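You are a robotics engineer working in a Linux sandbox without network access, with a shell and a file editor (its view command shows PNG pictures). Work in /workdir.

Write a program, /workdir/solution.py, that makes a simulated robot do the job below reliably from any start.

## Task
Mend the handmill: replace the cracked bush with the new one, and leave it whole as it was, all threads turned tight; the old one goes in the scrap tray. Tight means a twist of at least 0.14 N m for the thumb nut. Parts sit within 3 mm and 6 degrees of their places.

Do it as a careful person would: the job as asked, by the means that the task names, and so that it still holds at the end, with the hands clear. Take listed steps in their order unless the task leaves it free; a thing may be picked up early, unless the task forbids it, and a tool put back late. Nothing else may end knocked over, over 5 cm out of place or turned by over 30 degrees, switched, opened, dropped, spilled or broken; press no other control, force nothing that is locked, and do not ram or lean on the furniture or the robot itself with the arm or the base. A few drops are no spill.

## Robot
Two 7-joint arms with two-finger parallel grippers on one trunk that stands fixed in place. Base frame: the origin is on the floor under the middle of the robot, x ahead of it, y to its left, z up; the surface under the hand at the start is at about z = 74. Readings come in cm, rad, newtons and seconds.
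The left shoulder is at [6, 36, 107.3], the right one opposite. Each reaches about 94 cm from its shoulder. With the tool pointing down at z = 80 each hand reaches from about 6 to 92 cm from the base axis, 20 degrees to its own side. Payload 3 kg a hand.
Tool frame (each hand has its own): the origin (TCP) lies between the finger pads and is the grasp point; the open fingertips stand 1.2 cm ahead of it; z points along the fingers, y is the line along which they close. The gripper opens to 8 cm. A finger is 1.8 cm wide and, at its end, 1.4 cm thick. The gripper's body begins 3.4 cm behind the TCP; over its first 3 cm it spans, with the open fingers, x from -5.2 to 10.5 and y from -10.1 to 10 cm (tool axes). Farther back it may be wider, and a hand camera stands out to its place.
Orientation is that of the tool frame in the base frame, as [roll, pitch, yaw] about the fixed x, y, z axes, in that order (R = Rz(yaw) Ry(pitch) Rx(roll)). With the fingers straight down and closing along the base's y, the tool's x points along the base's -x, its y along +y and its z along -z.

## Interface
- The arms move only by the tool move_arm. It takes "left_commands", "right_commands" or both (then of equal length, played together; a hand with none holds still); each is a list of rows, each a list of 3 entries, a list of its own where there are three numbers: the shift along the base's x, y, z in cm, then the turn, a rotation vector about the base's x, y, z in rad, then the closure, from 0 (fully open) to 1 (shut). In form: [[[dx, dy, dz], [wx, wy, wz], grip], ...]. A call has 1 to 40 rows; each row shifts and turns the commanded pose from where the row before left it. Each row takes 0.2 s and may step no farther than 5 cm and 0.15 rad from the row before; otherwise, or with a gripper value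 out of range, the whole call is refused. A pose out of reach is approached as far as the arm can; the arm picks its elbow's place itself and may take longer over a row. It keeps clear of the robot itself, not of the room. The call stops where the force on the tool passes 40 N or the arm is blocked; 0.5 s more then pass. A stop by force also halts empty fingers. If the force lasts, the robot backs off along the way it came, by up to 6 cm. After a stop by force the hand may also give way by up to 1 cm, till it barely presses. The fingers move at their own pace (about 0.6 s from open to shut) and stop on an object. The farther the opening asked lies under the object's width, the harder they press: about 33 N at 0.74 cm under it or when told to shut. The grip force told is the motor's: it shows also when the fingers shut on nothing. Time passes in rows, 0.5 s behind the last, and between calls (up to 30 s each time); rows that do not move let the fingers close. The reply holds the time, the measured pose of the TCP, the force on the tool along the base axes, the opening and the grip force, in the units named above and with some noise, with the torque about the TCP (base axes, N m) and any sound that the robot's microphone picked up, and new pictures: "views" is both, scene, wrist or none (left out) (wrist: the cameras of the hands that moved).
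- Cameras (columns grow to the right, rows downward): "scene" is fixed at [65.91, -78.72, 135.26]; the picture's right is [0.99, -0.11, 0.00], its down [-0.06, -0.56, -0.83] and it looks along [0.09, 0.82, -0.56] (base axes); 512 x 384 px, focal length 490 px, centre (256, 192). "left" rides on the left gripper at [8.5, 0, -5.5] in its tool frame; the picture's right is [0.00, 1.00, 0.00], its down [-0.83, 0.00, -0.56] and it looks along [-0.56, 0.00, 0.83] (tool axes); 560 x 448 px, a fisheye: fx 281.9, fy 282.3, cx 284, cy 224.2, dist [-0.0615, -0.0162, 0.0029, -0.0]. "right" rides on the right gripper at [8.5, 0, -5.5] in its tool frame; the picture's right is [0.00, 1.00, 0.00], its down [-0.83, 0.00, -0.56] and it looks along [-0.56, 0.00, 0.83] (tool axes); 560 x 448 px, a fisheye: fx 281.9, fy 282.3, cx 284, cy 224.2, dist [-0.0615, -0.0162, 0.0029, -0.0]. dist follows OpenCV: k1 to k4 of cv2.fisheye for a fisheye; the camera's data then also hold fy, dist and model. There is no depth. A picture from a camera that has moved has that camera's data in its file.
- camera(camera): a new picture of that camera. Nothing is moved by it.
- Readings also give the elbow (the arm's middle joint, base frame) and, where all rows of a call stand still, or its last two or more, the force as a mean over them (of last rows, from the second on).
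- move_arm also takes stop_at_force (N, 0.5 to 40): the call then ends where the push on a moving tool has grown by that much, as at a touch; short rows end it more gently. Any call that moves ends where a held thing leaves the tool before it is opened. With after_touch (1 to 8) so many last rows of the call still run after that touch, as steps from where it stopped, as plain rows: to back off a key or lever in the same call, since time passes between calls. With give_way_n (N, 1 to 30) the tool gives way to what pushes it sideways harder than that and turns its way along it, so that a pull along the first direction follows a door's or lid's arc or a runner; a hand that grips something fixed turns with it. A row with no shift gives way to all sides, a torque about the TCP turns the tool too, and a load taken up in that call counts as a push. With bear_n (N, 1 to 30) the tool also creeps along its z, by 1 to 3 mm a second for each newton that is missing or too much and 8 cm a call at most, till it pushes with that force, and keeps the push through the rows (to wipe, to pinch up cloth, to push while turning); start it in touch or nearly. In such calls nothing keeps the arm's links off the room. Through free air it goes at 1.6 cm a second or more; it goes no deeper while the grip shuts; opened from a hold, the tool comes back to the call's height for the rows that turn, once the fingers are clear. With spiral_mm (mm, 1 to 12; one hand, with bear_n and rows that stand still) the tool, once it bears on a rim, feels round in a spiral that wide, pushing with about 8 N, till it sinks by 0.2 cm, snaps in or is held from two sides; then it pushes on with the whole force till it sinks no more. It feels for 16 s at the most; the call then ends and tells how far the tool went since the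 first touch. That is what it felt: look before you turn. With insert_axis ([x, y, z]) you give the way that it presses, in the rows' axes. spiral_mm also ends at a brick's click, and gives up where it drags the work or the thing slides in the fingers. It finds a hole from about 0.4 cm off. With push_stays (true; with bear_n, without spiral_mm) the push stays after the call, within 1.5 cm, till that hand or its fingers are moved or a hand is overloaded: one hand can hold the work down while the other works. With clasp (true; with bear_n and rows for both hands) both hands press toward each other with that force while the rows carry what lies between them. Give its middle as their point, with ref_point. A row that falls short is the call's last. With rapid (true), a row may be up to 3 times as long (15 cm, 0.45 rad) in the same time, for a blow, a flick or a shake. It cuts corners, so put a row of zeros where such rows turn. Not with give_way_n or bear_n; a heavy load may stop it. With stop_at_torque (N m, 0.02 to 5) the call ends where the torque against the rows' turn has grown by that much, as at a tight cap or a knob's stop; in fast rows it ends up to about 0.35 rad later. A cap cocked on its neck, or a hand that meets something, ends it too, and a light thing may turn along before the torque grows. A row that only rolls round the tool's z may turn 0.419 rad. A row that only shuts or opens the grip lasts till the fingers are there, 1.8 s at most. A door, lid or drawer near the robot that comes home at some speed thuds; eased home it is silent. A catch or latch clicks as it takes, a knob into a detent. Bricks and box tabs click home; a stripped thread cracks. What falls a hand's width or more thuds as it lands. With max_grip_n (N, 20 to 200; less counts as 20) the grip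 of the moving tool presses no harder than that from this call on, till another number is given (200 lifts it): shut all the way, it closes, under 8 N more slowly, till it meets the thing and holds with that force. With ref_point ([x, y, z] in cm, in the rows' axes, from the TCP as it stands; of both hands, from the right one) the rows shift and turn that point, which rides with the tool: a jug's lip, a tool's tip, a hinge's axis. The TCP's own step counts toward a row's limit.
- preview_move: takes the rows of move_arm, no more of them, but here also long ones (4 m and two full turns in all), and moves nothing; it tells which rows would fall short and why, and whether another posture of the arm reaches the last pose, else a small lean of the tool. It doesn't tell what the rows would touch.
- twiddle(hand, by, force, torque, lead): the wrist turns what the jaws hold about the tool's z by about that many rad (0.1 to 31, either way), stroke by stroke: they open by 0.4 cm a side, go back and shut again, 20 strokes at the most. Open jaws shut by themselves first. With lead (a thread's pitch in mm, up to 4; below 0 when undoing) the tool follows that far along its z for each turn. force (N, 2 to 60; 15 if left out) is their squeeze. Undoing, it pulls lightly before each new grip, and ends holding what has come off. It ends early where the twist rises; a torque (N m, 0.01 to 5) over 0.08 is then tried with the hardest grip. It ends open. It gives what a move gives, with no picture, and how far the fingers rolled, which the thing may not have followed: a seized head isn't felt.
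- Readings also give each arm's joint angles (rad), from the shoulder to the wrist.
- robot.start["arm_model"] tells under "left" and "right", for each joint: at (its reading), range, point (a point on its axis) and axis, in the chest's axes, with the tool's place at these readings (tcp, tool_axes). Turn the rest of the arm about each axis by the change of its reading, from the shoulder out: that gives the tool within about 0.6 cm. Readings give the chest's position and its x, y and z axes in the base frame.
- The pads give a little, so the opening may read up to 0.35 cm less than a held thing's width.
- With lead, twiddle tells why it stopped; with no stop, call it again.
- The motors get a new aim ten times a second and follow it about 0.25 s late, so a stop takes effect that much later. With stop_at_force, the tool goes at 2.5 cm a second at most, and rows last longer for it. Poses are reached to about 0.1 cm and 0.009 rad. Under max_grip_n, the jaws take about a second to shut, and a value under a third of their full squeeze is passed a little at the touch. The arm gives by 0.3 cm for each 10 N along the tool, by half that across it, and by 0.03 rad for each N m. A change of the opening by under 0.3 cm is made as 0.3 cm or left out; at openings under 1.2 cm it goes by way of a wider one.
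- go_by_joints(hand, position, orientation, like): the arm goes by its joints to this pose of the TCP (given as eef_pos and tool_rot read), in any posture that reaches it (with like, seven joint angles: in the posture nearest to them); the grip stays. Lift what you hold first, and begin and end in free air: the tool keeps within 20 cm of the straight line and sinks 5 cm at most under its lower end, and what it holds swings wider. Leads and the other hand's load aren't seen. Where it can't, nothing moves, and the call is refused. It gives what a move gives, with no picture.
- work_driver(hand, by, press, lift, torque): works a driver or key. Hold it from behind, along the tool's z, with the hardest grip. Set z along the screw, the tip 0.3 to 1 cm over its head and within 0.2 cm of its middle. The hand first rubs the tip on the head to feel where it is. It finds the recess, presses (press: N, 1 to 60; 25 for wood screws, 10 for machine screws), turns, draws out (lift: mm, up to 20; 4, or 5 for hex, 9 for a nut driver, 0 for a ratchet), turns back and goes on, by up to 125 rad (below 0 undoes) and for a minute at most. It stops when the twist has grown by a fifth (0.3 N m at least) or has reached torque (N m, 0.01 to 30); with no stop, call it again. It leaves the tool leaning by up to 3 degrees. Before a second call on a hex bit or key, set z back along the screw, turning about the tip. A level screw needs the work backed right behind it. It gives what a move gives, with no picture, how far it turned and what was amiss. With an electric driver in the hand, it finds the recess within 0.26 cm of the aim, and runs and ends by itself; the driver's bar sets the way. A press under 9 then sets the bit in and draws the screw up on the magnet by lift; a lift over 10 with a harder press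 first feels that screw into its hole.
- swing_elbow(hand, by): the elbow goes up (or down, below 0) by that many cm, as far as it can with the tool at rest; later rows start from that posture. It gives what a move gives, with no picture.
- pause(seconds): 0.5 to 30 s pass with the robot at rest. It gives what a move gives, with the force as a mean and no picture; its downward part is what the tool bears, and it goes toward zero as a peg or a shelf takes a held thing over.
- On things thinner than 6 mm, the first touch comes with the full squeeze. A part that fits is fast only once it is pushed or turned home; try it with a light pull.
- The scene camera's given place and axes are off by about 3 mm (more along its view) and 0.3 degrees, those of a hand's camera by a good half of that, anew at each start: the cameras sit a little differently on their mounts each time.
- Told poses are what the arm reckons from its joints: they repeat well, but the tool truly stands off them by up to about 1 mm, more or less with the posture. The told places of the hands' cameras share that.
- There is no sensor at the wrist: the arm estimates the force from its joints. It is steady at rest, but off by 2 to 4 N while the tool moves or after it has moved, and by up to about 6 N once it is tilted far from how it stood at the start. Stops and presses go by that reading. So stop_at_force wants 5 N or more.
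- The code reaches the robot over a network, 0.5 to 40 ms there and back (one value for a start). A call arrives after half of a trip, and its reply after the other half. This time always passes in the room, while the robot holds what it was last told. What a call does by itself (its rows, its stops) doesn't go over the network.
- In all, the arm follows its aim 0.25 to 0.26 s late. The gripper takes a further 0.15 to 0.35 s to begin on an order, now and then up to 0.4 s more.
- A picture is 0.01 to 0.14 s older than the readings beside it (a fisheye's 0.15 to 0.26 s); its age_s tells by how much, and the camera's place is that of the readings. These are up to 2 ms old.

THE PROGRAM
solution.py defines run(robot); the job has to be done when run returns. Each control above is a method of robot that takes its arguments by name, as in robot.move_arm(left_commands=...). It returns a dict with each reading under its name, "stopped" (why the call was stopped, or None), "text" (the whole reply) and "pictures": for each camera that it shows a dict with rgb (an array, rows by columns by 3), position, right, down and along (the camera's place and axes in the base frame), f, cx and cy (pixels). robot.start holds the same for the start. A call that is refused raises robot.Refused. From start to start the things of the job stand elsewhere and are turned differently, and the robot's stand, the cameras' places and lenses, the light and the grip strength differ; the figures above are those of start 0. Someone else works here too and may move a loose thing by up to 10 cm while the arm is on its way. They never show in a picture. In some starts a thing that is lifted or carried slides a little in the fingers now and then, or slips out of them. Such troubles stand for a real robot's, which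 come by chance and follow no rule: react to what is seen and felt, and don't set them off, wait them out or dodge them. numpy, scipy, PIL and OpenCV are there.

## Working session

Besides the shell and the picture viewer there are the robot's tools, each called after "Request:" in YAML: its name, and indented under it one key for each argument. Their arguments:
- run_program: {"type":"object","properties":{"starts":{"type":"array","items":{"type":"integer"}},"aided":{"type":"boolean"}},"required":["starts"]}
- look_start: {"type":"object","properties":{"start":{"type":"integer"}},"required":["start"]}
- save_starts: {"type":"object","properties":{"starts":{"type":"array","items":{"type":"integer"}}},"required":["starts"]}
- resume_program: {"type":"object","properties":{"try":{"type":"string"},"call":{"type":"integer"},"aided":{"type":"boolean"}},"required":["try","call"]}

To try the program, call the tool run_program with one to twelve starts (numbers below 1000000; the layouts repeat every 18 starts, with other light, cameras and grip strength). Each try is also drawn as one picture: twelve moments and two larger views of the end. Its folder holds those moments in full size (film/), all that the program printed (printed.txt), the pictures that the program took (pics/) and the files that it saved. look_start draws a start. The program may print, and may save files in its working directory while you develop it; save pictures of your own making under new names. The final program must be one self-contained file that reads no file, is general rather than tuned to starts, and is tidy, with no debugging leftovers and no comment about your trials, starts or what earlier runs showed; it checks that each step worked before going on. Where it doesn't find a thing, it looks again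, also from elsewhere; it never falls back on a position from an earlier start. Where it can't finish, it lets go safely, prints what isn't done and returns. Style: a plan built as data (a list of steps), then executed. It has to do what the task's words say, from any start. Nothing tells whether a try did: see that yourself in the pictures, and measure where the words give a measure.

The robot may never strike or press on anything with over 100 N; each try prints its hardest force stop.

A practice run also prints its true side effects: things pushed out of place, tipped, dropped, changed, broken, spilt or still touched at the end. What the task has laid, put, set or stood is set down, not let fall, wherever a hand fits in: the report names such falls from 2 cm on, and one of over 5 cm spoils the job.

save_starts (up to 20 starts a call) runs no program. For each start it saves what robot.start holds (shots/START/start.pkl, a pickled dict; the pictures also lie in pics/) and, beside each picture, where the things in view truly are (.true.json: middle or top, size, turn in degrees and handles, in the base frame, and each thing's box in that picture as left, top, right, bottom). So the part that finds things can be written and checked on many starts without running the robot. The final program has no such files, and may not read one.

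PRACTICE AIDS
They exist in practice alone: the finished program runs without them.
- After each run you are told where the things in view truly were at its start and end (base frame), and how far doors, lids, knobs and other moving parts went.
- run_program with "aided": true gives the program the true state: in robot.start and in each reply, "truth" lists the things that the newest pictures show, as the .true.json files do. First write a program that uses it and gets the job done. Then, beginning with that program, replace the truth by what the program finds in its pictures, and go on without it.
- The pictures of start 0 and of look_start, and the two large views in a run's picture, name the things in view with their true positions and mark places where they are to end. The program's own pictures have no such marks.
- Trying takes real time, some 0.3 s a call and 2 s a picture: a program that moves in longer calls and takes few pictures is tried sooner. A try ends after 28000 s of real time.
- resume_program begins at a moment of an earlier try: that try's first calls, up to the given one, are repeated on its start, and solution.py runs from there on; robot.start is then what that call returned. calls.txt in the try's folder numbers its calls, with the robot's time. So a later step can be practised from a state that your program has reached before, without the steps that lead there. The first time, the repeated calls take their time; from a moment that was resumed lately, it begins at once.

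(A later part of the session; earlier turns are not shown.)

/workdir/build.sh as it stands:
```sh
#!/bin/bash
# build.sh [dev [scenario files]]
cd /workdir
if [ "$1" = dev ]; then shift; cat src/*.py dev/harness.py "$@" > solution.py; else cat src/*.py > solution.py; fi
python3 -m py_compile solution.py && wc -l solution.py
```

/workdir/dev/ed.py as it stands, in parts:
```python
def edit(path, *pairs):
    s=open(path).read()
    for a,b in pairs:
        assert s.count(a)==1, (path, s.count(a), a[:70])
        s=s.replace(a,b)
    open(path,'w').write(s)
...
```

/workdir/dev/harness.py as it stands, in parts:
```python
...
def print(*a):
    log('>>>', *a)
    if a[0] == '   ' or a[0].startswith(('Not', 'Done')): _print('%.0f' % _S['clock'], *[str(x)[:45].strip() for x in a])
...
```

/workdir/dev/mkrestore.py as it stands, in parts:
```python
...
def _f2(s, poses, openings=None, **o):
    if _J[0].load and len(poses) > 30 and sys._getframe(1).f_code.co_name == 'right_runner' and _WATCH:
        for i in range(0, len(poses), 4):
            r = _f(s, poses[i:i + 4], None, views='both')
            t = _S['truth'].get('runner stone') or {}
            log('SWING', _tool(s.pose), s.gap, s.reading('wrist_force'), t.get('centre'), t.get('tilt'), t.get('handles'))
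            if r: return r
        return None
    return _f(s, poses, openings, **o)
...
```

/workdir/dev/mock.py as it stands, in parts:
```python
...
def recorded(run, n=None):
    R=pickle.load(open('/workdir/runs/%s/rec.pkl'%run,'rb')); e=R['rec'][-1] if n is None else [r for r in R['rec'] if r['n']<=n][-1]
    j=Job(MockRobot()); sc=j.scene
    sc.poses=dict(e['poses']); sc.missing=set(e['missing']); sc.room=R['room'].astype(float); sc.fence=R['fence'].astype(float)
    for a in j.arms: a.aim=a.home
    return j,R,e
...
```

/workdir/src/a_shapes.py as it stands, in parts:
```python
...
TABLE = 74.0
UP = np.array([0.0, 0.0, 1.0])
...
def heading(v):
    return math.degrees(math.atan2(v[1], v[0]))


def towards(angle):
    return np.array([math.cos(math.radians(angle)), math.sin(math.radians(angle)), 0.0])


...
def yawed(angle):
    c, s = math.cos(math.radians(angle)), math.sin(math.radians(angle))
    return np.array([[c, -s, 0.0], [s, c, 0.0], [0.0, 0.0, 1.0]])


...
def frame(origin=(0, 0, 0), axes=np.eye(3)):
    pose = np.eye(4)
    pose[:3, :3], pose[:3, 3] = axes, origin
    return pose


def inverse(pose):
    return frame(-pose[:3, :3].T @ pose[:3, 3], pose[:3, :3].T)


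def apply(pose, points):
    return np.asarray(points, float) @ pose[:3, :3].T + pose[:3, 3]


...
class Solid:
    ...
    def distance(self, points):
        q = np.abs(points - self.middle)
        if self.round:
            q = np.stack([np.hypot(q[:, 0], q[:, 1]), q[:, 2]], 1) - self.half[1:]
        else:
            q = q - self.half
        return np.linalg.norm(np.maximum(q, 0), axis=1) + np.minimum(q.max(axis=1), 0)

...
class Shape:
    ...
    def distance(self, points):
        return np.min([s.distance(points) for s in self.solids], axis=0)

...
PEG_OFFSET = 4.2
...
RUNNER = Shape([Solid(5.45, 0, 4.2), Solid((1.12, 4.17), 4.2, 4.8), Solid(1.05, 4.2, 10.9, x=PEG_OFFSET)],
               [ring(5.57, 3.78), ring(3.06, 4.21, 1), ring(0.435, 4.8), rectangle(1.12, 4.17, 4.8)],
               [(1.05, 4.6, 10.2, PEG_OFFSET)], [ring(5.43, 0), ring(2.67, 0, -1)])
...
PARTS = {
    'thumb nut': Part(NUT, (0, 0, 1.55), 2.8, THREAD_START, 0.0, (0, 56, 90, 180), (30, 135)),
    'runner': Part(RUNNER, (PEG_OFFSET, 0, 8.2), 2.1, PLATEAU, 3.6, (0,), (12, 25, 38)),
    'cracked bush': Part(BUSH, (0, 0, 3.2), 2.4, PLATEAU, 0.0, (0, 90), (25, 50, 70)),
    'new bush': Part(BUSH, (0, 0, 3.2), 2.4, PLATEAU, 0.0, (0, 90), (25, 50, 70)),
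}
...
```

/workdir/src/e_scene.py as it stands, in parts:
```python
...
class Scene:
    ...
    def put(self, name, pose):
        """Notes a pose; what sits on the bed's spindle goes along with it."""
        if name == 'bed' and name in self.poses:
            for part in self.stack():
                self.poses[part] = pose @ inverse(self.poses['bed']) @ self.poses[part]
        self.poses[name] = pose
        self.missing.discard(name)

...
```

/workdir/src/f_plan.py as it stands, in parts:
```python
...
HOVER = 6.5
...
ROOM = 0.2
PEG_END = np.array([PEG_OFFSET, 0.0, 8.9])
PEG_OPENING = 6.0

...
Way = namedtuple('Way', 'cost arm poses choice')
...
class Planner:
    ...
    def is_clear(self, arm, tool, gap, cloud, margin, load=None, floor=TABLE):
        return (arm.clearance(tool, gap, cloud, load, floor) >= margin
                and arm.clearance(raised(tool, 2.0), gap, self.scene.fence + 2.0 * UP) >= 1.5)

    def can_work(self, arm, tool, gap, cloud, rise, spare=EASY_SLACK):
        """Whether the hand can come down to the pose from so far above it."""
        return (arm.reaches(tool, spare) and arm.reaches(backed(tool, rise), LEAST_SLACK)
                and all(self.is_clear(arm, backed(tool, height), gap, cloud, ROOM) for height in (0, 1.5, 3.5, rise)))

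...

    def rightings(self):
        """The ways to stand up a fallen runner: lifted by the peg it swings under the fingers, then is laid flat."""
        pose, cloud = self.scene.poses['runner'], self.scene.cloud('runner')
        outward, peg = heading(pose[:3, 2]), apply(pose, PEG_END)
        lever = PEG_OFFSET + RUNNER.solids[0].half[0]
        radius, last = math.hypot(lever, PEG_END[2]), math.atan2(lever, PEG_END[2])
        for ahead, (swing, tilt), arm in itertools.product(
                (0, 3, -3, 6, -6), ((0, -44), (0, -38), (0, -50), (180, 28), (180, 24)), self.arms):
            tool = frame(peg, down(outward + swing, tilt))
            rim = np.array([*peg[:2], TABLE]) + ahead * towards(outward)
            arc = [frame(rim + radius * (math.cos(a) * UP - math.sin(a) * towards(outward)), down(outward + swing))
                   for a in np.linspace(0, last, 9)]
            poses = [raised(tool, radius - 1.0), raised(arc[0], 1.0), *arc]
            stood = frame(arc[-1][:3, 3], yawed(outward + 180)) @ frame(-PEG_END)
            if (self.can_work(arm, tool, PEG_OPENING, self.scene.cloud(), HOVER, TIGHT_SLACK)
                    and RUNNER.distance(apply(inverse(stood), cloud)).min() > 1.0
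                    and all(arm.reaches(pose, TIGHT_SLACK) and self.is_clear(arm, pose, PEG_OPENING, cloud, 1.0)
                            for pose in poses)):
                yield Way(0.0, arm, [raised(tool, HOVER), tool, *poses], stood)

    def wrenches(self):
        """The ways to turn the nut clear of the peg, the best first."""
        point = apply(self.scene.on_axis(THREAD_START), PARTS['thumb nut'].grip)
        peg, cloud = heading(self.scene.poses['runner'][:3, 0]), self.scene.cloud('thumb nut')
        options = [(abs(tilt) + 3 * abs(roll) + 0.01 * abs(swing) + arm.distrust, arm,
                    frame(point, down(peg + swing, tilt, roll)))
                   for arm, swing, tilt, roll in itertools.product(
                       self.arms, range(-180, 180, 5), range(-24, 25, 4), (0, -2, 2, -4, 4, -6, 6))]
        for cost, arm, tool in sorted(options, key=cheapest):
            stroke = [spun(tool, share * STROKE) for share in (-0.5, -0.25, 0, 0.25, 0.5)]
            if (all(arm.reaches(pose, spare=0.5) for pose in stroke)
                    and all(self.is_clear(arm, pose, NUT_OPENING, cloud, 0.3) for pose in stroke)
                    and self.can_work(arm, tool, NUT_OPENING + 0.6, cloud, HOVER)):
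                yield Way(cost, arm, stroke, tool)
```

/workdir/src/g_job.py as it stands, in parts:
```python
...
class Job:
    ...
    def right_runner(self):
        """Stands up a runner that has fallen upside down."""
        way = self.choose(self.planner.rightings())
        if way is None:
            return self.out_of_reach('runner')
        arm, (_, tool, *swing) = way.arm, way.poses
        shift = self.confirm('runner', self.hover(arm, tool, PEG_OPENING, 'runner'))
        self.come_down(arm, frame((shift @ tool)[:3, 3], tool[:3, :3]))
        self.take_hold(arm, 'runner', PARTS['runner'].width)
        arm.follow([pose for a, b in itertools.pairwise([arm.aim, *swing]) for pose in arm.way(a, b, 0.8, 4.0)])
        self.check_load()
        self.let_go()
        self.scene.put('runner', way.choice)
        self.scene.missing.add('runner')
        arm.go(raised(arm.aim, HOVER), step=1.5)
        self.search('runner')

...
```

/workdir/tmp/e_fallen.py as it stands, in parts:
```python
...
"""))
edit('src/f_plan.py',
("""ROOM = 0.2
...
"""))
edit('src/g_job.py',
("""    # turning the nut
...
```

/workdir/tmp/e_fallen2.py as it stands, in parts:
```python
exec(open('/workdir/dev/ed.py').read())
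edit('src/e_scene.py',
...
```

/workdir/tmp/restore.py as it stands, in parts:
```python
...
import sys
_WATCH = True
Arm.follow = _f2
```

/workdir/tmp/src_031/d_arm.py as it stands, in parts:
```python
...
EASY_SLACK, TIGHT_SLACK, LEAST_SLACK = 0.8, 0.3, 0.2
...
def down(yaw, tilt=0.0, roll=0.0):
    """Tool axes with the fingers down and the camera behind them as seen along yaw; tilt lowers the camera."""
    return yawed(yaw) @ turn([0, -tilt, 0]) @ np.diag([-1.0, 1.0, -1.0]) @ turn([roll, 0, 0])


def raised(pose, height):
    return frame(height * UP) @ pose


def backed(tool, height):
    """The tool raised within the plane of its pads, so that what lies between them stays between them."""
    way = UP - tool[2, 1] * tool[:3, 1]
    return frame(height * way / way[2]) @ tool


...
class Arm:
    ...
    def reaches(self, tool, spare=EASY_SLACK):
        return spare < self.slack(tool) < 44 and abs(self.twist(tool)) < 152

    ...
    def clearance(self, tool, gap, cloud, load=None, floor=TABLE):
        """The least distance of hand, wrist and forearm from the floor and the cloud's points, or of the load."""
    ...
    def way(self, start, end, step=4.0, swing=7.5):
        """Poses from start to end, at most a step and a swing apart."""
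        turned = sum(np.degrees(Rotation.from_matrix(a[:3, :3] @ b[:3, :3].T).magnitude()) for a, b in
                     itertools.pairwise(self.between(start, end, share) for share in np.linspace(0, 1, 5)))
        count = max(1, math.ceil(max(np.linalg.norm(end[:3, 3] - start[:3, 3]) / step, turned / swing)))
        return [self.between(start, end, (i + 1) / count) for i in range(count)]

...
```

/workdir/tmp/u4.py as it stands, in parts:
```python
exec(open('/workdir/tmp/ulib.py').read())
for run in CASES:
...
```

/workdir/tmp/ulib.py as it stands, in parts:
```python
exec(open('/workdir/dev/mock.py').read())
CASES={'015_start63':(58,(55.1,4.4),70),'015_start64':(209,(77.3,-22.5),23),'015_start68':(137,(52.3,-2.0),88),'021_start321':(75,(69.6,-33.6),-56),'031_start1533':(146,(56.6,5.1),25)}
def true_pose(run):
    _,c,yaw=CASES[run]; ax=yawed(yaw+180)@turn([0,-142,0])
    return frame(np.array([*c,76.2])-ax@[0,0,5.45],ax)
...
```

```bash
cd /workdir && grep -v " mv [lr] " runs/032_start63/log.txt | cut -c1-220 | head -70
```

```text
 222.5 #0 >>>      lift off the runner
 222.5 #0 route right to [ 65.91   0.16 101.  ] yaw 31 slant 0 top 101.0 q [0.45 0.67 0.2 ] 
 227.4 #3 route right to [ 65.91   0.16 101.  ] yaw -179 slant 0 top 101.0 q [0.33 0.54 0.27] 
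 234.3 #5 spots runner [[58.0, 8.0, 79.0], [82.0, 21.0, 79.0], [84.0, 14.0, 79.0], [52.0, 3.0, 79.0], [78.0, 22.0, 79.0], [60.0, 3.0, 79.0], [78.0, 8.0, 79.0], [80.0, -2.0, 79.0]] (2.0s)
 234.3 #5 route right to [ 58.5   8.  101.8] yaw 40 slant 0 top 101.8 q [0.01 0.64 0.7 ] 
 242.9 #7 route right to [ 64.09   5.96 101.02] yaw 160 slant 15 camdown top 101.8 q [0.41 0.49 0.35] 
 248.9 #9 spots runner [[83.0, 14.0, 79.0], [82.0, 20.0, 79.0], [58.0, 8.0, 79.0], [52.0, 3.0, 79.0], [72.0, 10.0, 79.0]] (1.9s)
 248.9 #9 turn_runner q0.27 est [57.28  3.3  79.38] lean 5.8 yaw 179 | err [ 2.18 -1.1   3.18] tilt 142 yaw 70.0 
 248.9 #9 identify runner at [58.   8.5 78.8] q0.83 est [55.15  4.55 76.15] lean 141.4 yaw 54 | err [ 0.05  0.15 -0.05] tilt 142 yaw 70.0 (4.0s)
 248.9 #9 route right to [ 40. -44. 108.] yaw 0 slant 0 top 108.0 q [0.16 0.83 0.68] 
 260.8 #11 choose ('left', '[58.33  8.95 76.07] yaw 54 slant 44 cost 0') 
 260.8 #11 route left to [58.33  8.95 88.2 ] yaw 54 slant 44 top 108.0 q [ 0.01 -0.65 -0.22] 
 268.8 #16 measure runner q0.69 est [55.13  4.47 76.1 ] lean 141.8 yaw 54 | err [ 0.03  0.07 -0.1 ] tilt 142 yaw 70.0 
 275.6 #21 SWING [58.27  8.85 78.91] yaw 54 slant 44 2.1 [ 0.5 -2.  -3.2] [55.4, 4.0, 77.4] 127 [[57.7, 8.1, 79.2]]
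 276.9 #22 SWING [58.25  8.87 82.08] yaw 54 slant 44 2.1 [-1.2 -2.4 -3.5] [55.8, 4.5, 78.7] 108 [[57.5, 7.9, 81.8]]
 278.3 #23 SWING [58.27  8.86 85.12] yaw 54 slant 44 2.1 [ 0.8 -1.6 -6. ] [56.6, 5.6, 79.8] 86 [[57.5, 7.8, 84.2]]
 279.6 #24 SWING [58.27  8.97 88.13] yaw 54 slant 44 2.1 [-0.7 -0.6 -5.8] [58.2, 7.8, 81.4] 58 [[57.7, 8.2, 86.3]]
 281.0 #25 SWING [58.34  8.93 88.24] yaw 54 slant 28 2.1 [-1.7 -2.7 -3.7] [58.7, 8.4, 81.5] 53 [[58.0, 8.4, 86.4]]
 282.4 #26 SWING [58.3   8.93 88.16] yaw 54 slant 12 2.08 [-0.7 -1.2 -2.1] [59.1, 8.9, 81.6] 49 [[58.1, 8.7, 86.4]]
 283.7 #27 SWING [58.33  8.9  87.86] yaw 54 slant 0 2.08 [-2.5 -0.4  1.1] [59.9, 10.0, 81.5] 37 [[58.3, 9.0, 86.1]]
 285.1 #28 SWING [57.17  7.15 87.37] yaw 54 slant 0 2.1 [-3.9 -1.2  7.8] [59.3, 9.0, 81.3] 27 [[57.3, 7.4, 85.5]]
 286.4 #29 SWING [55.57  5.15 86.24] yaw 54 slant 0 2.1 [-0.6  0.8 -0.6] [58.4, 7.9, 80.6] 16 [[55.9, 5.6, 84.3]]
 287.8 #30 SWING [54.18  3.22 85.05] yaw 54 slant 0 2.1 [-1.4 -0.2 -1.9] [57.5, 6.6, 80.0] 7 [[54.7, 3.9, 83.0]]
 289.2 #31 SWING [53.11  1.64 84.02] yaw 54 slant 0 2.05 [-2.2  5.6 10.1] [56.8, 5.7, 79.6] 2 [[53.8, 2.7, 82.0]]
 289.9 #32 SWING [52.82  1.14 84.02] yaw 54 slant 0 2.05 [-4.9  6.1 20.3] [56.6, 5.5, 79.8] 5 [[53.6, 2.3, 82.1]]
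 293.2 #34 route left to [ 40.  44. 108.] yaw 0 slant 0 top 108.0 q [ 0.73  0.35 -0.09] 
 297.6 #35 route right to [ 55.14   4.53 101.  ] yaw 40 slant 0 top 108.0 q [-0.73 -0.7   0.44] 
 303.4 #37 route right to [ 55.14   4.53 101.  ] yaw -170 slant 0 top 101.0 q [-0.17  0.53  1.  ] 
 310.8 #39 spots runner [[56.0, 6.0, 79.0], [82.0, 15.0, 79.0], [71.0, 0.0, 79.0], [69.0, -28.0, 79.0], [69.0, 12.0, 79.0], [64.0, -24.0, 79.0], [70.0, 5.0, 79.0]] (2.4s)
 310.8 #39 route right to [ 40. -44. 108.] yaw 0 slant 0 top 108.0 q [-0.37  0.89  1.39] 
 325.4 #41 UNWIND right [-0.279, -0.634, 0.044, 2.644, 0.031, 1.134, -0.26] [39.98, -43.96, 108.01] None
 325.4 #41 route right to [ 55.5   5.5 101.8] yaw 40 slant 0 top 108.0 q [-0.28 -0.63  0.04] 
 330.5 #43 route right to [ 61.09   3.46 101.02] yaw 160 slant 15 camdown top 101.8 q [0.23 0.39 0.53] 
 336.4 #45 spots runner [[56.0, 6.0, 79.0], [82.0, 16.0, 79.0], [73.0, 8.0, 79.0]] (1.7s)
 336.4 #45 turn_runner q0.87 est [56.49  5.17 79.44] lean 0.5 yaw -134 | err [-0.01  0.07  0.04] tilt 0 yaw -134.0 
 336.4 #45 identify runner at [56.   5.5 78.8] q0.87 est [56.49  5.17 79.44] lean 0.5 yaw -134 | err [-0.01  0.07  0.04] tilt 0 yaw -134.0 
 336.4 #45 route right to [ 40. -44. 108.] yaw 0 slant 0 top 108.0 q [-0.06  0.74  0.87] 
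 347.3 #47 UNWIND right [-0.279, -0.639, 0.044, 2.648, 0.026, 1.129, -0.258] [40.01, -44.03, 108.03] None
 347.3 #48 choose ('left', '[53.61  2.17 82.2 ] yaw -44 slant 0 cost 9') (1.0s)
 347.3 #48 route left to [53.61  2.17 88.7 ] yaw -44 slant 0 top 108.0 q [ 0.38 -0.74 -0.54] 
 352.3 #50 measure runner q0.80 est [56.53  5.05 79.45] lean 0.0 yaw -134 | err [ 0.03 -0.05  0.05] tilt 0 yaw -134.0 
 357.8 #55 choose ('left', '[56.09  5.26 82.24] yaw -27 slant 0 cost 11') 
 357.8 #55 put_down runner table [57.98  9.01 74.05] lean 1
 357.8 #55 route left to [56.09  5.26 86.24] yaw -27 slant 0 top 86.2 q [ 0.88  0.51 -0.25] 
 360.8 #57 measure_load runner q0.71 inhand [-0.    4.16  8.11] est [57.98  8.9  83.52] lean 0.3 yaw -118 | err [-0.02  0.    0.12] tilt 0 yaw -117.0 
 368.9 #63 measure runner q0.78 est [58.01  8.95 79.45] lean 0.0 yaw -117 | err [ 0.01 -0.05  0.05] tilt 0 yaw -116.0 
 368.9 #63 >>> Done
 368.9 #63 route left to [ 40.  44. 108.] yaw 0 slant 0 top 108.0 q [ 0.9   0.4  -0.35] 
 374.6 #65 UNWIND left [-0.272, -0.637, 0.04, 2.648, 0.024, 1.129, -0.25] [40.03, 43.98, 108.01] None
 374.6 #65 route right to [ 40. -44. 108.] yaw 0 slant 0 top 108.0 q [-0.28 -0.64  0.04] 
```

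View /workdir/runs/032_start63/film.png

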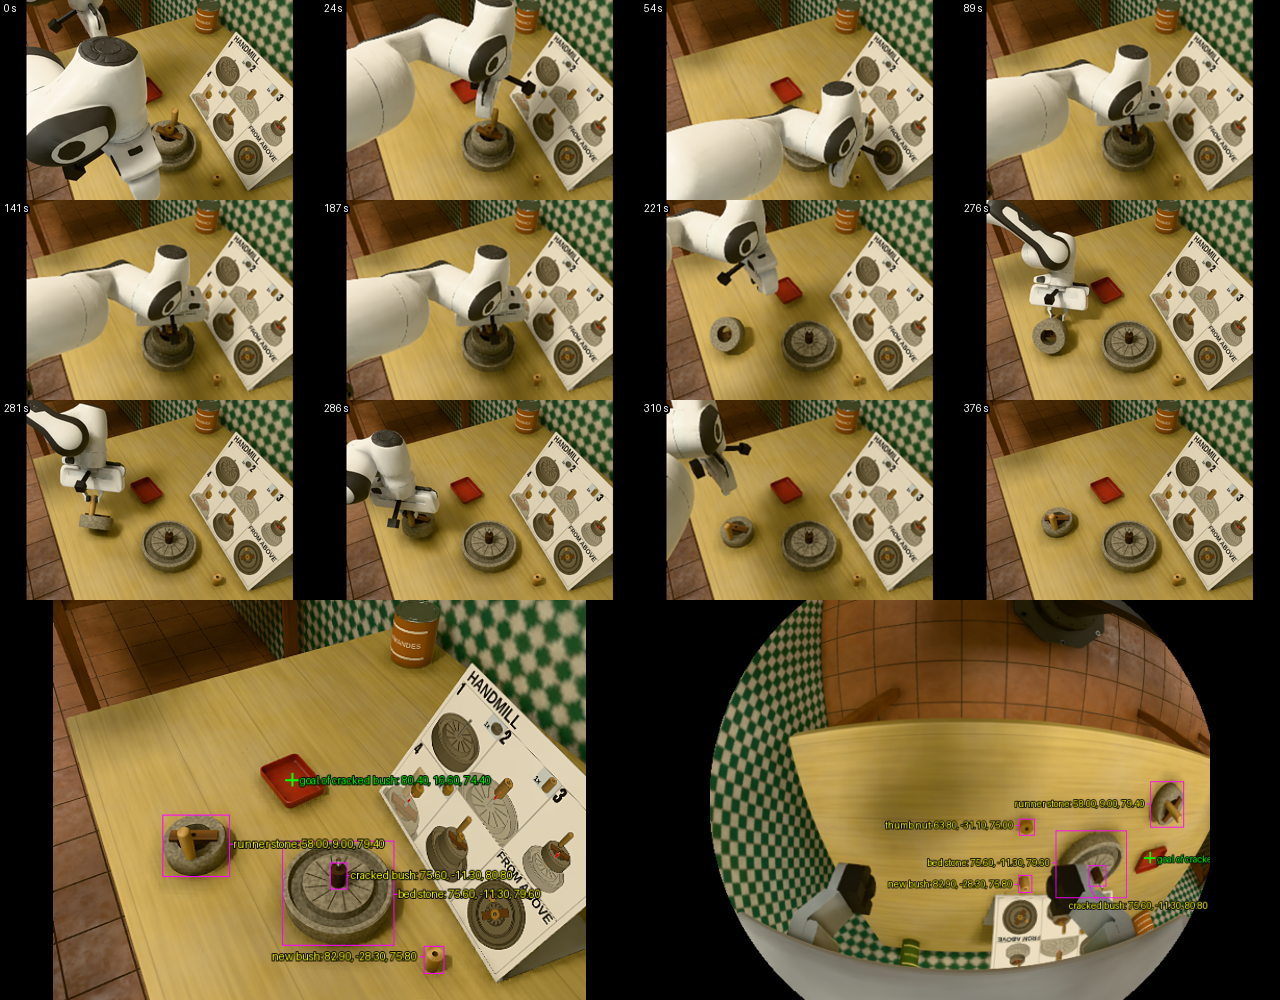

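```bash
cd /workdir && cat > tmp/e_fallen3.py <<'EOF'
exec(open('/workdir/dev/ed.py').read())
s=open('src/f_plan.py').read()
a=s.index("    def rightings(self):"); b=s.index("    def wrenches(self):")
s=s[:a]+'''    def rightings(self):
        """The ways to stand up a fallen runner. Lifted by its peg, it swings under the fingers.

        It is then tipped flat about its rim, with the fingers near the peg's end, where they have crept.
        """
        pose, cloud = self.scene.poses['runner'], self.scene.cloud('runner')
        outward, peg = heading(pose[:3, 2]), apply(pose, PARTS['runner'].grip)
        lever, height = PEG_OFFSET + RUNNER.solids[0].half[0], RUNNER.height - 1.0
        arc = [math.hypot(lever, height) * (math.cos(angle) * UP - math.sin(angle) * towards(outward))
               for angle in np.linspace(0, math.atan2(lever, height), 9)]
        for ahead, (swing, tilt), arm in itertools.product(
                (0, 3, -3, 6, -6), ((0, -44), (0, -38), (0, -50), (180, 30), (180, 26)), self.arms):
            tool = frame(peg, down(outward + swing, tilt))
            rim = np.array([*peg[:2], TABLE]) + ahead * towards(outward)
            poses = [frame(rim + place, down(outward + swing)) for place in [arc[0] + UP, *arc]]
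            poses.insert(0, raised(tool, poses[0][2, 3] - tool[2, 3]))
            stood = frame(rim - RUNNER.solids[0].half[0] * towards(outward), yawed(outward + 180))
            if (self.can_work(arm, tool, PEG_OPENING, self.scene.cloud(), HOVER, TIGHT_SLACK)
                    and RUNNER.distance(apply(inverse(stood), cloud)).min() > 1.0
                    and all(arm.reaches(pose, TIGHT_SLACK) and self.is_clear(arm, pose, PEG_OPENING, cloud, 1.0)
                            for pose in poses)):
                yield Way(0.0, arm, [raised(tool, HOVER), tool, *poses], stood)

'''+s[b:]
s=s.replace("PEG_END = np.array([PEG_OFFSET, 0.0, 8.9])\n","")
open('src/f_plan.py','w').write(s)
EOF
python3 tmp/e_fallen3.py && cat > tmp/u5.py <<'EOF'
exec(open('/workdir/tmp/ulib.py').read())
run='015_start63'
j,R,e=recorded(run); sc=j.scene; sc.missing=set()
sc.put('runner',true_pose(run)); pose=sc.poses['runner']; out=heading(pose[:3,2]); a=j.arms[0]
for z in (8.2,8.5,8.9):
  for sw,t in ((0,-32),(0,-38),(0,-44),(0,-50),(180,34),(180,30),(180,26)):
    tool=frame(apply(pose,[4.2,0,z]),down(out+sw,t))
    print(z,sw,t,[round(float(a.clearance(backed(tool,h),6.0,sc.cloud())),2) for h in (0,1.5,2.5,3.5,4.5,5.5,6.5)])
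EOF
python3 tmp/u5.py
```

```text
8.2 0 -32 [0.73, 1.75, 1.38, 0.87, 0.85, 1.34, 1.96]
8.2 0 -38 [1.12, 1.82, 1.34, 0.76, 0.83, 1.42, 2.01]
8.2 0 -44 [1.13, 1.91, 1.28, 0.67, 0.85, 1.48, 2.09]
8.2 0 -50 [1.16, 1.94, 1.17, 0.62, 0.91, 1.51, 2.07]
8.2 180 34 [0.25, 1.75, 1.37, 0.83, 0.84, 1.37, 1.97]
8.2 180 30 [0.91, 1.73, 1.39, 0.91, 0.85, 1.31, 1.95]
8.2 180 26 [0.48, 1.37, 1.4, 0.97, 0.84, 1.27, 1.93]
8.5 0 -32 [0.63, 1.9, 1.66, 1.14, 0.92, 1.29, 1.97]
8.5 0 -38 [0.88, 1.95, 1.63, 1.03, 0.93, 1.36, 2.02]
8.5 0 -44 [0.89, 1.95, 1.57, 0.92, 0.95, 1.44, 2.07]
8.5 0 -50 [0.92, 1.95, 1.47, 0.84, 0.96, 1.5, 2.06]
8.5 180 34 [0.02, 1.52, 1.65, 1.11, 0.92, 1.31, 1.99]
8.5 180 30 [0.85, 1.83, 1.66, 1.17, 0.92, 1.28, 1.95]
8.5 180 26 [0.45, 1.36, 1.6, 1.23, 0.95, 1.26, 1.92]
8.9 0 -32 [0.49, 1.76, 1.95, 1.51, 1.12, 1.34, 1.89]
8.9 0 -38 [0.57, 1.95, 1.96, 1.41, 1.08, 1.36, 1.97]
8.9 0 -44 [0.58, 1.95, 1.96, 1.29, 1.07, 1.41, 2.02]
8.9 0 -50 [0.61, 1.95, 1.87, 1.19, 1.09, 1.49, 2.05]
8.9 180 34 [-0.3, 1.2, 1.95, 1.48, 1.1, 1.34, 1.92]
8.9 180 30 [0.54, 1.83, 1.95, 1.54, 1.14, 1.34, 1.87]
8.9 180 26 [0.44, 1.37, 1.89, 1.59, 1.2, 1.35, 1.83]
```

```bash
cd /workdir && sed -i 's/((0, -44), (0, -38), (0, -50), (180, 30), (180, 26))/((0, -40), (0, -32), (0, -50), (180, 30), (180, 26))/' src/f_plan.py && ./build.sh dev tmp/restore.py
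```

```text
1995 solution.py
```

Request:
resume_program:
  try: "021_start321"
  call: 75
  aided: true

```text
start 321: the program ran to its end; ended at 426 s after 62 calls; force stops 0; side effects: none; picture: runs/033_start321/film.png
truly, at the start (base frame, cm): bed stone middle [82.9, -12.2, 79.6], turned -123.0 degrees; new bush middle [60.0, -13.4, 75.8], turned 45.0 degrees; runner stone middle [82.9, -12.2, 84.5], turned 27.0 degrees; thumb nut middle [82.9, -12.2, 84.9], turned -123.0 degrees; cracked bush middle [82.9, -12.2, 80.8], turned -123.0 degrees; scrap tray top [71.8, 14.1, 74.4], turned -85.0 degrees; scrap tray middle [71.8, 14.1, 75.1], turned -85.0 degrees
truly, at the end (base frame, cm): bed stone middle [82.9, -12.3, 79.6], turned -123.0 degrees; new bush middle [60.0, -13.4, 75.8], turned 45.0 degrees; runner stone middle [76.0, -42.9, 79.4], turned 84.0 degrees; thumb nut middle [64.7, -26.0, 75.0], turned -38.0 degrees; cracked bush middle [82.9, -12.3, 80.8], turned -123.0 degrees; scrap tray top [71.8, 14.1, 74.4], turned -85.0 degrees
421 Done
```

```bash
cd /workdir && grep -E "SWING|>>>|identify|choose|measure " runs/033_start321/log.txt | cut -c1-200 | head -50
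```

```text
 290.9 #0 >>>      lift off the runner
 318.8 #9 identify runner at [ 68.  -31.   78.8] q0.81 est [ 69.75 -33.73  76.17] lean 142.1 yaw -57 | err [ 0.15 -0.13 -0.03] tilt 142 yaw -56.0 (8.6s)
 318.8 #10 choose ('right', '[ 72.49 -37.92  76.58] yaw -57 slant 40 cost 0') 
 341.1 #15 measure runner q0.83 est [ 69.66 -33.59  76.12] lean 142.2 yaw -57 | err [ 0.06  0.01 -0.08] tilt 142 yaw -56.0 
 348.4 #20 SWING [ 72.46 -37.75  79.69] yaw -57 slant 40 2.05 [ 0.4  1.1 -3.5] [69.8, -33.7, 77.6] 125 [[72.3, -37.5, 79.6]]
 349.9 #21 SWING [ 72.46 -37.81  82.71] yaw -57 slant 40 2.05 [ 0.1 -1.4 -1.2] [70.2, -34.5, 78.9] 105 [[72.2, -37.5, 82.3]]
 351.2 #22 SWING [ 72.5  -37.85  85.79] yaw -57 slant 40 2.06 [ 2.5  0.  -3.7] [71.1, -35.9, 80.3] 81 [[72.2, -37.5, 84.9]]
 352.6 #23 SWING [ 72.53 -37.87  88.72] yaw -57 slant 40 2.06 [ 2.  -0.3 -9. ] [72.8, -38.6, 82.4] 48 [[72.5, -37.8, 87.2]]
 353.9 #24 SWING [ 73.09 -38.8   88.86] yaw -57 slant 26 2.02 [ 2.6  0.2 -7. ] [75.1, -42.1, 83.4] 19 [[73.5, -39.4, 87.2]]
 355.4 #25 SWING [ 73.71 -39.72  88.86] yaw -57 slant 11 1.94 [ 2.1  0.2 -6.4] [75.2, -42.2, 82.9] 32 [[74.1, -40.3, 87.3]]
 356.8 #26 SWING [ 74.16 -40.43  88.39] yaw -57 slant 0 1.94 [ 2.2 -0.3 -6.7] [75.8, -43.0, 82.5] 34 [[74.7, -41.2, 87.0]]
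 358.1 #27 SWING [ 73.07 -38.75  87.71] yaw -57 slant 0 1.94 [ 1.1 -0.4 -8.2] [74.7, -41.3, 81.8] 34 [[73.6, -39.6, 86.3]]
 359.5 #28 SWING [ 71.72 -36.56  87.15] yaw -56 slant 0 1.94 [ 1.4 -0.8 -5.1] [73.5, -39.4, 81.4] 31 [[72.3, -37.4, 85.8]]
 360.9 #29 SWING [ 70.31 -34.51  85.98] yaw -56 slant 0 1.92 [ 1.3  1.6 -1.4] [72.6, -38.1, 80.8] 18 [[70.9, -35.4, 84.6]]
 362.2 #30 SWING [ 69.09 -32.71  84.34] yaw -57 slant 0 1.89 [ 1.1  1.1 -4.5] [71.9, -37.0, 80.0] 6 [[69.7, -33.7, 83.0]]
 363.0 #31 SWING [ 68.85 -32.29  83.95] yaw -57 slant 0 1.76 [ 1.6  0.9 -4.2] [71.8, -36.8, 79.7] 4 [[69.6, -33.4, 82.6]]
 392.9 #42 identify runner at [ 71.5 -38.   78.8] q0.81 est [ 72.27 -37.44  79.41] lean 0.5 yaw 123 | err [ 0.07 -0.04  0.01] tilt 0 yaw 123.0 
 392.9 #43 choose ('right', '[ 70.   -33.96  82.2 ] yaw 33 slant 0 cost 4') 
 402.9 #46 measure new bush q0.81 est [ 60.04 -13.45  75.8 ] lean 0.0 yaw 0 | err [ 0.04 -0.05  0.  ] tilt 0 yaw 45.0 
 402.9 #46 measure thumb nut q0.32 est [ 64.85 -26.87  75.05] lean 0.0 yaw -49 | err [ 0.15 -0.87  0.05] tilt 0 yaw -38.0 
 402.9 #46 measure runner q0.78 est [ 72.22 -37.43  79.45] lean 0.0 yaw 123 | err [ 0.02 -0.03  0.05] tilt 0 yaw 123.0 
 408.9 #52 choose ('right', '[ 76.43 -38.82  82.23] yaw -6 slant 0 cost 6') 
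 412.5 #54 measure thumb nut q0.35 est [ 65.26 -27.03  75.05] lean 0.0 yaw -49 | err [ 0.56 -1.03  0.05] tilt 0 yaw -38.0 
 420.8 #60 measure runner q0.82 est [ 76.05 -42.94  79.45] lean 0.0 yaw 84 | err [ 0.05 -0.04  0.05] tilt 0 yaw 84.0 
 420.8 #60 >>> Done
```

```bash
cd /workdir && cat > tmp/e_fallen4.py <<'EOF'
exec(open('/workdir/dev/ed.py').read())
edit('src/f_plan.py',
("""            poses = [frame(rim + place, down(outward + swing)) for place in [arc[0] + UP, *arc]]
            poses.insert(0, raised(tool, poses[0][2, 3] - tool[2, 3]))
""","""            poses = [frame(rim + place, tool[:3, :3]) for place in [arc[0] + 0.5 * UP, *arc[1:]]]
"""))
edit('src/g_job.py',
("arm.way(a, b, 0.8, 4.0)","arm.way(a, b, 0.8)"))
EOF
python3 tmp/e_fallen4.py; sed -i 's/len(poses) > 30 and sys/len(poses) > 20 and sys/' dev/mkrestore.py && python3 dev/mkrestore.py >/dev/null && ./build.sh dev tmp/restore.py
```

```text
1994 solution.py
```

Request:
resume_program:
  try: "015_start68"
  call: 137
  aided: true

```text
start 68: the program ran to its end; ended at 503 s after 59 calls; force stops 0; side effects: none; picture: runs/034_start68/film.png
truly, at the start (base frame, cm): bed stone middle [75.9, -8.8, 79.6], turned -76.0 degrees; new bush middle [85.8, -30.1, 75.8], turned 127.0 degrees; runner stone middle [75.9, -8.8, 84.5], turned 74.0 degrees; thumb nut middle [75.9, -8.8, 84.9], turned -76.0 degrees; cracked bush middle [75.9, -8.8, 80.8], turned -76.0 degrees; scrap tray top [69.3, 19.9, 74.4], turned -106.0 degrees; scrap tray middle [69.3, 19.9, 75.1], turned -106.0 degrees
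truly, at the end (base frame, cm): bed stone middle [75.9, -8.8, 79.6], turned -76.0 degrees; new bush middle [75.8, -8.8, 80.8], turned 144.0 degrees; runner stone middle [75.9, -8.7, 84.5], turned 75.0 degrees; thumb nut middle [65.9, -29.0, 75.0], turned -44.0 degrees; cracked bush middle [68.8, 17.9, 76.2], turned 99.0 degrees; scrap tray top [69.3, 19.9, 74.4], turned -106.0 degrees
429  the runner slipped out of the fingers
495 Done
```

```bash
cd /workdir && grep -E "SWING|>>>|identify|choose|measure " runs/034_start68/log.txt | cut -c1-200 | head -50; sed -i 's/^_WATCH = True/_WATCH = False/' tmp/restore.py && ./build.sh dev tmp/restore.py
```

```text
 359.4 #0 >>>      put the runner back
 381.1 #9 identify runner at [73.5 22.5 78.8] q0.28 est [68.7  19.73 79.37] lean 5.5 yaw -155 | err [16.4  21.73  3.17] tilt 142 yaw 88.0 (4.6s)
 381.1 #9 identify runner at [68.  18.  78.8] q0.30 est [67.56 19.46 79.97] lean 0.8 yaw -174 | err [15.26 21.46  3.77] tilt 142 yaw 88.0 (4.6s)
 402.6 #13 identify runner at [53.5  2.5 78.8] q0.76 est [52.3  -1.79 76.18] lean 141.5 yaw 71 | err [-0.    0.21 -0.02] tilt 142 yaw 88.0 (4.2s)
 402.6 #14 choose ('right', '[53.89  2.95 76.65] yaw 71 slant 40 cost 0') 
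 417.1 #19 measure runner q0.73 est [52.28 -1.93 76.06] lean 141.7 yaw 72 | err [-0.02  0.07 -0.14] tilt 142 yaw 88.0 
 424.0 #24 SWING [53.88  2.82 79.58] yaw 72 slant 40 2.03 [ 2.1 -1.8 -2.8] [52.8, -2.0, 77.5] 125 [[53.7, 2.5, 79.5]]
 425.3 #25 SWING [53.89  2.83 82.86] yaw 71 slant 40 2.07 [ 4.2 -3.5 -0.1] [53.1, -1.2, 79.0] 104 [[53.7, 2.3, 82.4]]
 426.6 #26 SWING [53.89  2.92 85.96] yaw 71 slant 40 2.07 [ 2.7 -0.7 -3.5] [53.8, 0.6, 80.4] 79 [[53.7, 2.4, 85.0]]
 428.6 #27 SWING [53.72  2.19 88.36] yaw 72 slant 40 0.0 [ 1.6 -2.1  1.7] [55.0, 5.5, 81.0] 22 [[53.6, 2.9, 85.0]]
 428.6 #27 >>>     the runner slipped out of the fingers
 456.1 #36 identify runner at [53.5  4.  78.8] q0.88 est [54.55  3.65 79.4 ] lean 0.4 yaw -111 | err [-0.05  0.05 -0.  ] tilt 0 yaw -111.0 (1.1s)
 456.1 #37 choose ('right', '[53.06 -0.29 82.2 ] yaw -21 slant 0 cost 2') (1.1s)
 469.4 #40 measure runner q0.80 est [54.5   3.61 79.45] lean 0.0 yaw -111 | err [-0.1   0.01  0.05] tilt 0 yaw -111.0 
 475.5 #46 choose ('right', '[77.03 -4.61 87.21] yaw 164 slant 0 cost 0') 
 483.0 #48 measure bed q0.72 est [75.89 -8.64 79.6 ] lean 0.0 yaw 0 | err [-0.01  0.16  0.  ] tilt 0 yaw -76.0 
 495.4 #57 measure runner q0.81 est [75.85 -8.61 84.45] lean 0.0 yaw 74 | err [-0.05  0.09 -0.05] tilt 0 yaw 75.0 
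 495.4 #57 >>> Done
1994 solution.py
```

Request:
resume_program:
  try: "031_start1533"
  call: 146

```text
start 1533: the program ran to its end; ended at 670 s after 80 calls; force stops 0; side effects: none; picture: runs/035_start1533/film.png
truly, at the start (base frame, cm): bed stone middle [80.0, -6.7, 79.6], turned -37.0 degrees; new bush middle [79.9, -29.2, 75.8], turned 115.0 degrees; runner stone middle [80.0, -6.7, 84.5], turned 113.0 degrees; thumb nut middle [80.0, -6.7, 84.9], turned -37.0 degrees; cracked bush middle [80.0, -6.7, 80.8], turned -37.0 degrees; scrap tray top [86.1, 17.4, 74.4], turned -70.0 degrees
truly, at the end (base frame, cm): bed stone middle [80.1, -6.7, 79.6], turned -37.0 degrees; new bush middle [80.1, -6.8, 80.8], turned 126.0 degrees; runner stone middle [80.1, -6.6, 84.5], turned 113.0 degrees; thumb nut middle [57.9, -11.1, 75.0], turned -19.0 degrees; cracked bush middle [86.4, 17.4, 76.2], turned -20.0 degrees; scrap tray top [86.1, 17.4, 74.4], turned -70.0 degrees
603  the runner slipped out of the fingers
664 Done
```

```bash
cd /workdir && grep -E "SWING|>>>|identify|choose|measure |gap [12]\." runs/035_start1533/log.txt | cut -c1-200 | head -50
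```

```text
 404.7 #0 >>>      put the runner back
 430.3 #11 identify runner at [86.  18.5 78.8] q0.27  (7.7s)
 455.9 #16 identify runner at [ 74.5 -15.5  78.8] q0.38  (13.6s)
 484.0 #20 identify runner at [ 71.  -13.   78.8] q0.36  (21.8s)
 538.3 #31 identify runner at [89.5 13.5 78.8] q0.30  (8.1s)
 538.3 #31 identify runner at [86.  18.  78.8] q0.30  (8.5s)
 570.9 #36 identify runner at [55.5  3.5 78.8] q0.78  (4.5s)
 580.9 #38 choose ('left', '[59.73  9.05 76.71] yaw 50 slant 40 cost 0') 
 586.8 #41 measure thumb nut q0.89  
 588.7 #43 measure runner q0.70  
 596.0 #49      mv l 1  [59.9, 9.06, 76.44] F [-1.0, -0.3, 0.9] Tz -0.07 gap 2.05  
 602.8 #50 >>>     the runner slipped out of the fingers
 631.2 #60 identify runner at [58.   6.5 78.8] q0.84  (1.2s)
 631.2 #61 choose ('right', '[54.87  3.75 82.2 ] yaw 129 slant 0 cost 3') (1.4s)
 641.3 #64 measure runner q0.85  
 646.7 #68      mv r 1  [54.83, 3.65, 82.21] F [0.1, -0.5, -2.6] Tz 0.32 gap 2.08  
 646.7 #69 choose ('right', '[78.47 -2.72 87.23] yaw 23 slant 0 cost 0') 
 651.4 #70      mv r 19  [78.46, -2.74, 95.34] F [2.7, 0.5, -8.9] Tz 0.03 gap 2.08  
 652.3 #71      mv r 2 {'views': 'wrist'} [78.46, -2.71, 95.35] F [3.0, 0.6, -8.6] Tz 0.04 gap 2.08  
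 652.3 #71 measure bed q0.68  
 652.3 #71 measure tray q1.00  
 653.7 #72      mv r 1  [78.41, -2.69, 95.36] F [0.9, 1.7, -6.3] Tz 0.16 gap 2.08  
 656.2 #73      mv r 10 {'stop_at_force': 7} [78.36, -2.72, 90.29] F [1.5, -1.4, -8.2] Tz 0.14 gap 2.08  
 659.4 #74      mv r 13 {'stop_at_force': 7.0} [78.4, -2.69, 87.22] F [-0.1, -0.8, -5.6] Tz 0.0 gap 2.08  
 660.3 #75      mv r 2 {'views': 'wrist'} [78.39, -2.7, 87.22] F [0.0, -0.8, -4.8] Tz 0.01 gap 2.08  
 664.0 #78 measure runner q0.79  
 664.0 #78 >>> Done
```

```bash
cd /workdir && cat > tmp/e_fallen5.py <<'EOF'
exec(open('/workdir/dev/ed.py').read())
edit('src/f_plan.py',
("""            poses = [frame(rim + place, tool[:3, :3]) for place in [arc[0] + 0.5 * UP, *arc[1:]]]
""","""            poses = [frame(rim + place, down(outward + swing)) for place in arc]
"""),
("RUNNER.height - 1.0","RUNNER.height - 1.4"),
('''        """The ways to stand up a fallen runner. Lifted by its peg, it swings under the fingers.

        It is then tipped flat about its rim, with the fingers near the peg's end, where they have crept.
        """
''','''        """The ways to stand up a fallen runner: by its peg onto its rim, then over the rim in an arc.

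        The peg turns between the pads and creeps, so the arc is that of a point nearer to its end.
        """
'''))
EOF
python3 tmp/e_fallen5.py; python3 dev/mkrestore.py >/dev/null && ./build.sh dev tmp/restore.py
```

```text
1994 solution.py
```

Request:
resume_program:
  try: "015_start68"
  call: 137
  aided: true

```text
start 68: the program ran to its end; ended at 592 s after 94 calls; force stops 0; side effects: none; picture: runs/036_start68/film.png
truly, at the start (base frame, cm): bed stone middle [75.9, -8.8, 79.6], turned -76.0 degrees; new bush middle [85.8, -30.1, 75.8], turned 127.0 degrees; runner stone middle [75.9, -8.8, 84.5], turned 74.0 degrees; thumb nut middle [75.9, -8.8, 84.9], turned -76.0 degrees; cracked bush middle [75.9, -8.8, 80.8], turned -76.0 degrees; scrap tray top [69.3, 19.9, 74.4], turned -106.0 degrees; scrap tray middle [69.3, 19.9, 75.1], turned -106.0 degrees
truly, at the end (base frame, cm): bed stone middle [75.9, -8.8, 79.6], turned -76.0 degrees; new bush middle [75.8, -8.8, 80.8], turned 144.0 degrees; runner stone middle [75.9, -8.7, 84.5], turned 75.0 degrees; thumb nut middle [65.9, -29.0, 75.0], turned -44.0 degrees; cracked bush middle [68.8, 17.9, 76.2], turned 99.0 degrees; scrap tray top [69.3, 19.9, 74.4], turned -106.0 degrees
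484  the runner slipped out of the fingers
523  the runner is not where it was
584 Done
```

```bash
cd /workdir && grep -E "SWING|>>>" runs/036_start68/log.txt | cut -c1-200 | head -50
```

```text
 359.4 #0 >>>      put the runner back
 422.1 #24 SWING [53.86  2.78 79.65] yaw 72 slant 28 2.07 [ 0.7 -4.3 -4.3] [52.9, -1.9, 77.6] 124 [[53.8, 2.5, 79.6]]
 423.6 #25 SWING [53.93  2.87 82.91] yaw 71 slant 17 2.03 [ 1.5 -1.9 -0.8] [53.3, -0.8, 79.1] 101 [[53.8, 2.6, 82.6]]
 424.9 #26 SWING [53.86  2.88 85.96] yaw 71 slant 6 2.07 [ 0.9 -2.  -5.3] [53.9, 1.1, 80.7] 75 [[53.8, 2.7, 85.3]]
 426.2 #27 SWING [53.45  1.64 87.5 ] yaw 71 slant 0 2.07 [-0.8 -2.  -8.1] [54.9, 4.0, 81.9] 30 [[53.6, 2.0, 86.3]]
 427.6 #28 SWING [52.65 -0.81 86.92] yaw 71 slant 0 2.07 [-0.1 -1.3 -5.9] [54.1, 1.6, 81.4] 30 [[52.8, -0.4, 85.7]]
 428.9 #29 SWING [51.87 -3.16 86.14] yaw 71 slant 0 2.07 [ 0.3 -1.8 -1.4] [53.6, 0.0, 80.9] 20 [[52.1, -2.6, 84.8]]
 430.2 #30 SWING [51.13 -5.41 84.66] yaw 71 slant 0 2.07 [-2.1 -4.   0.5] [53.2, -1.2, 80.1] 9 [[51.4, -4.6, 83.3]]
 431.2 #31 SWING [50.8  -6.29 83.69] yaw 71 slant 0 2.03 [-0.9 -4.3  0. ] [53.0, -1.6, 79.6] 2 [[51.2, -5.3, 82.4]]
 483.9 #52 >>>     the runner slipped out of the fingers
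 523.1 #65 >>>     the runner is not where it was
 584.2 #92 >>> Done
```

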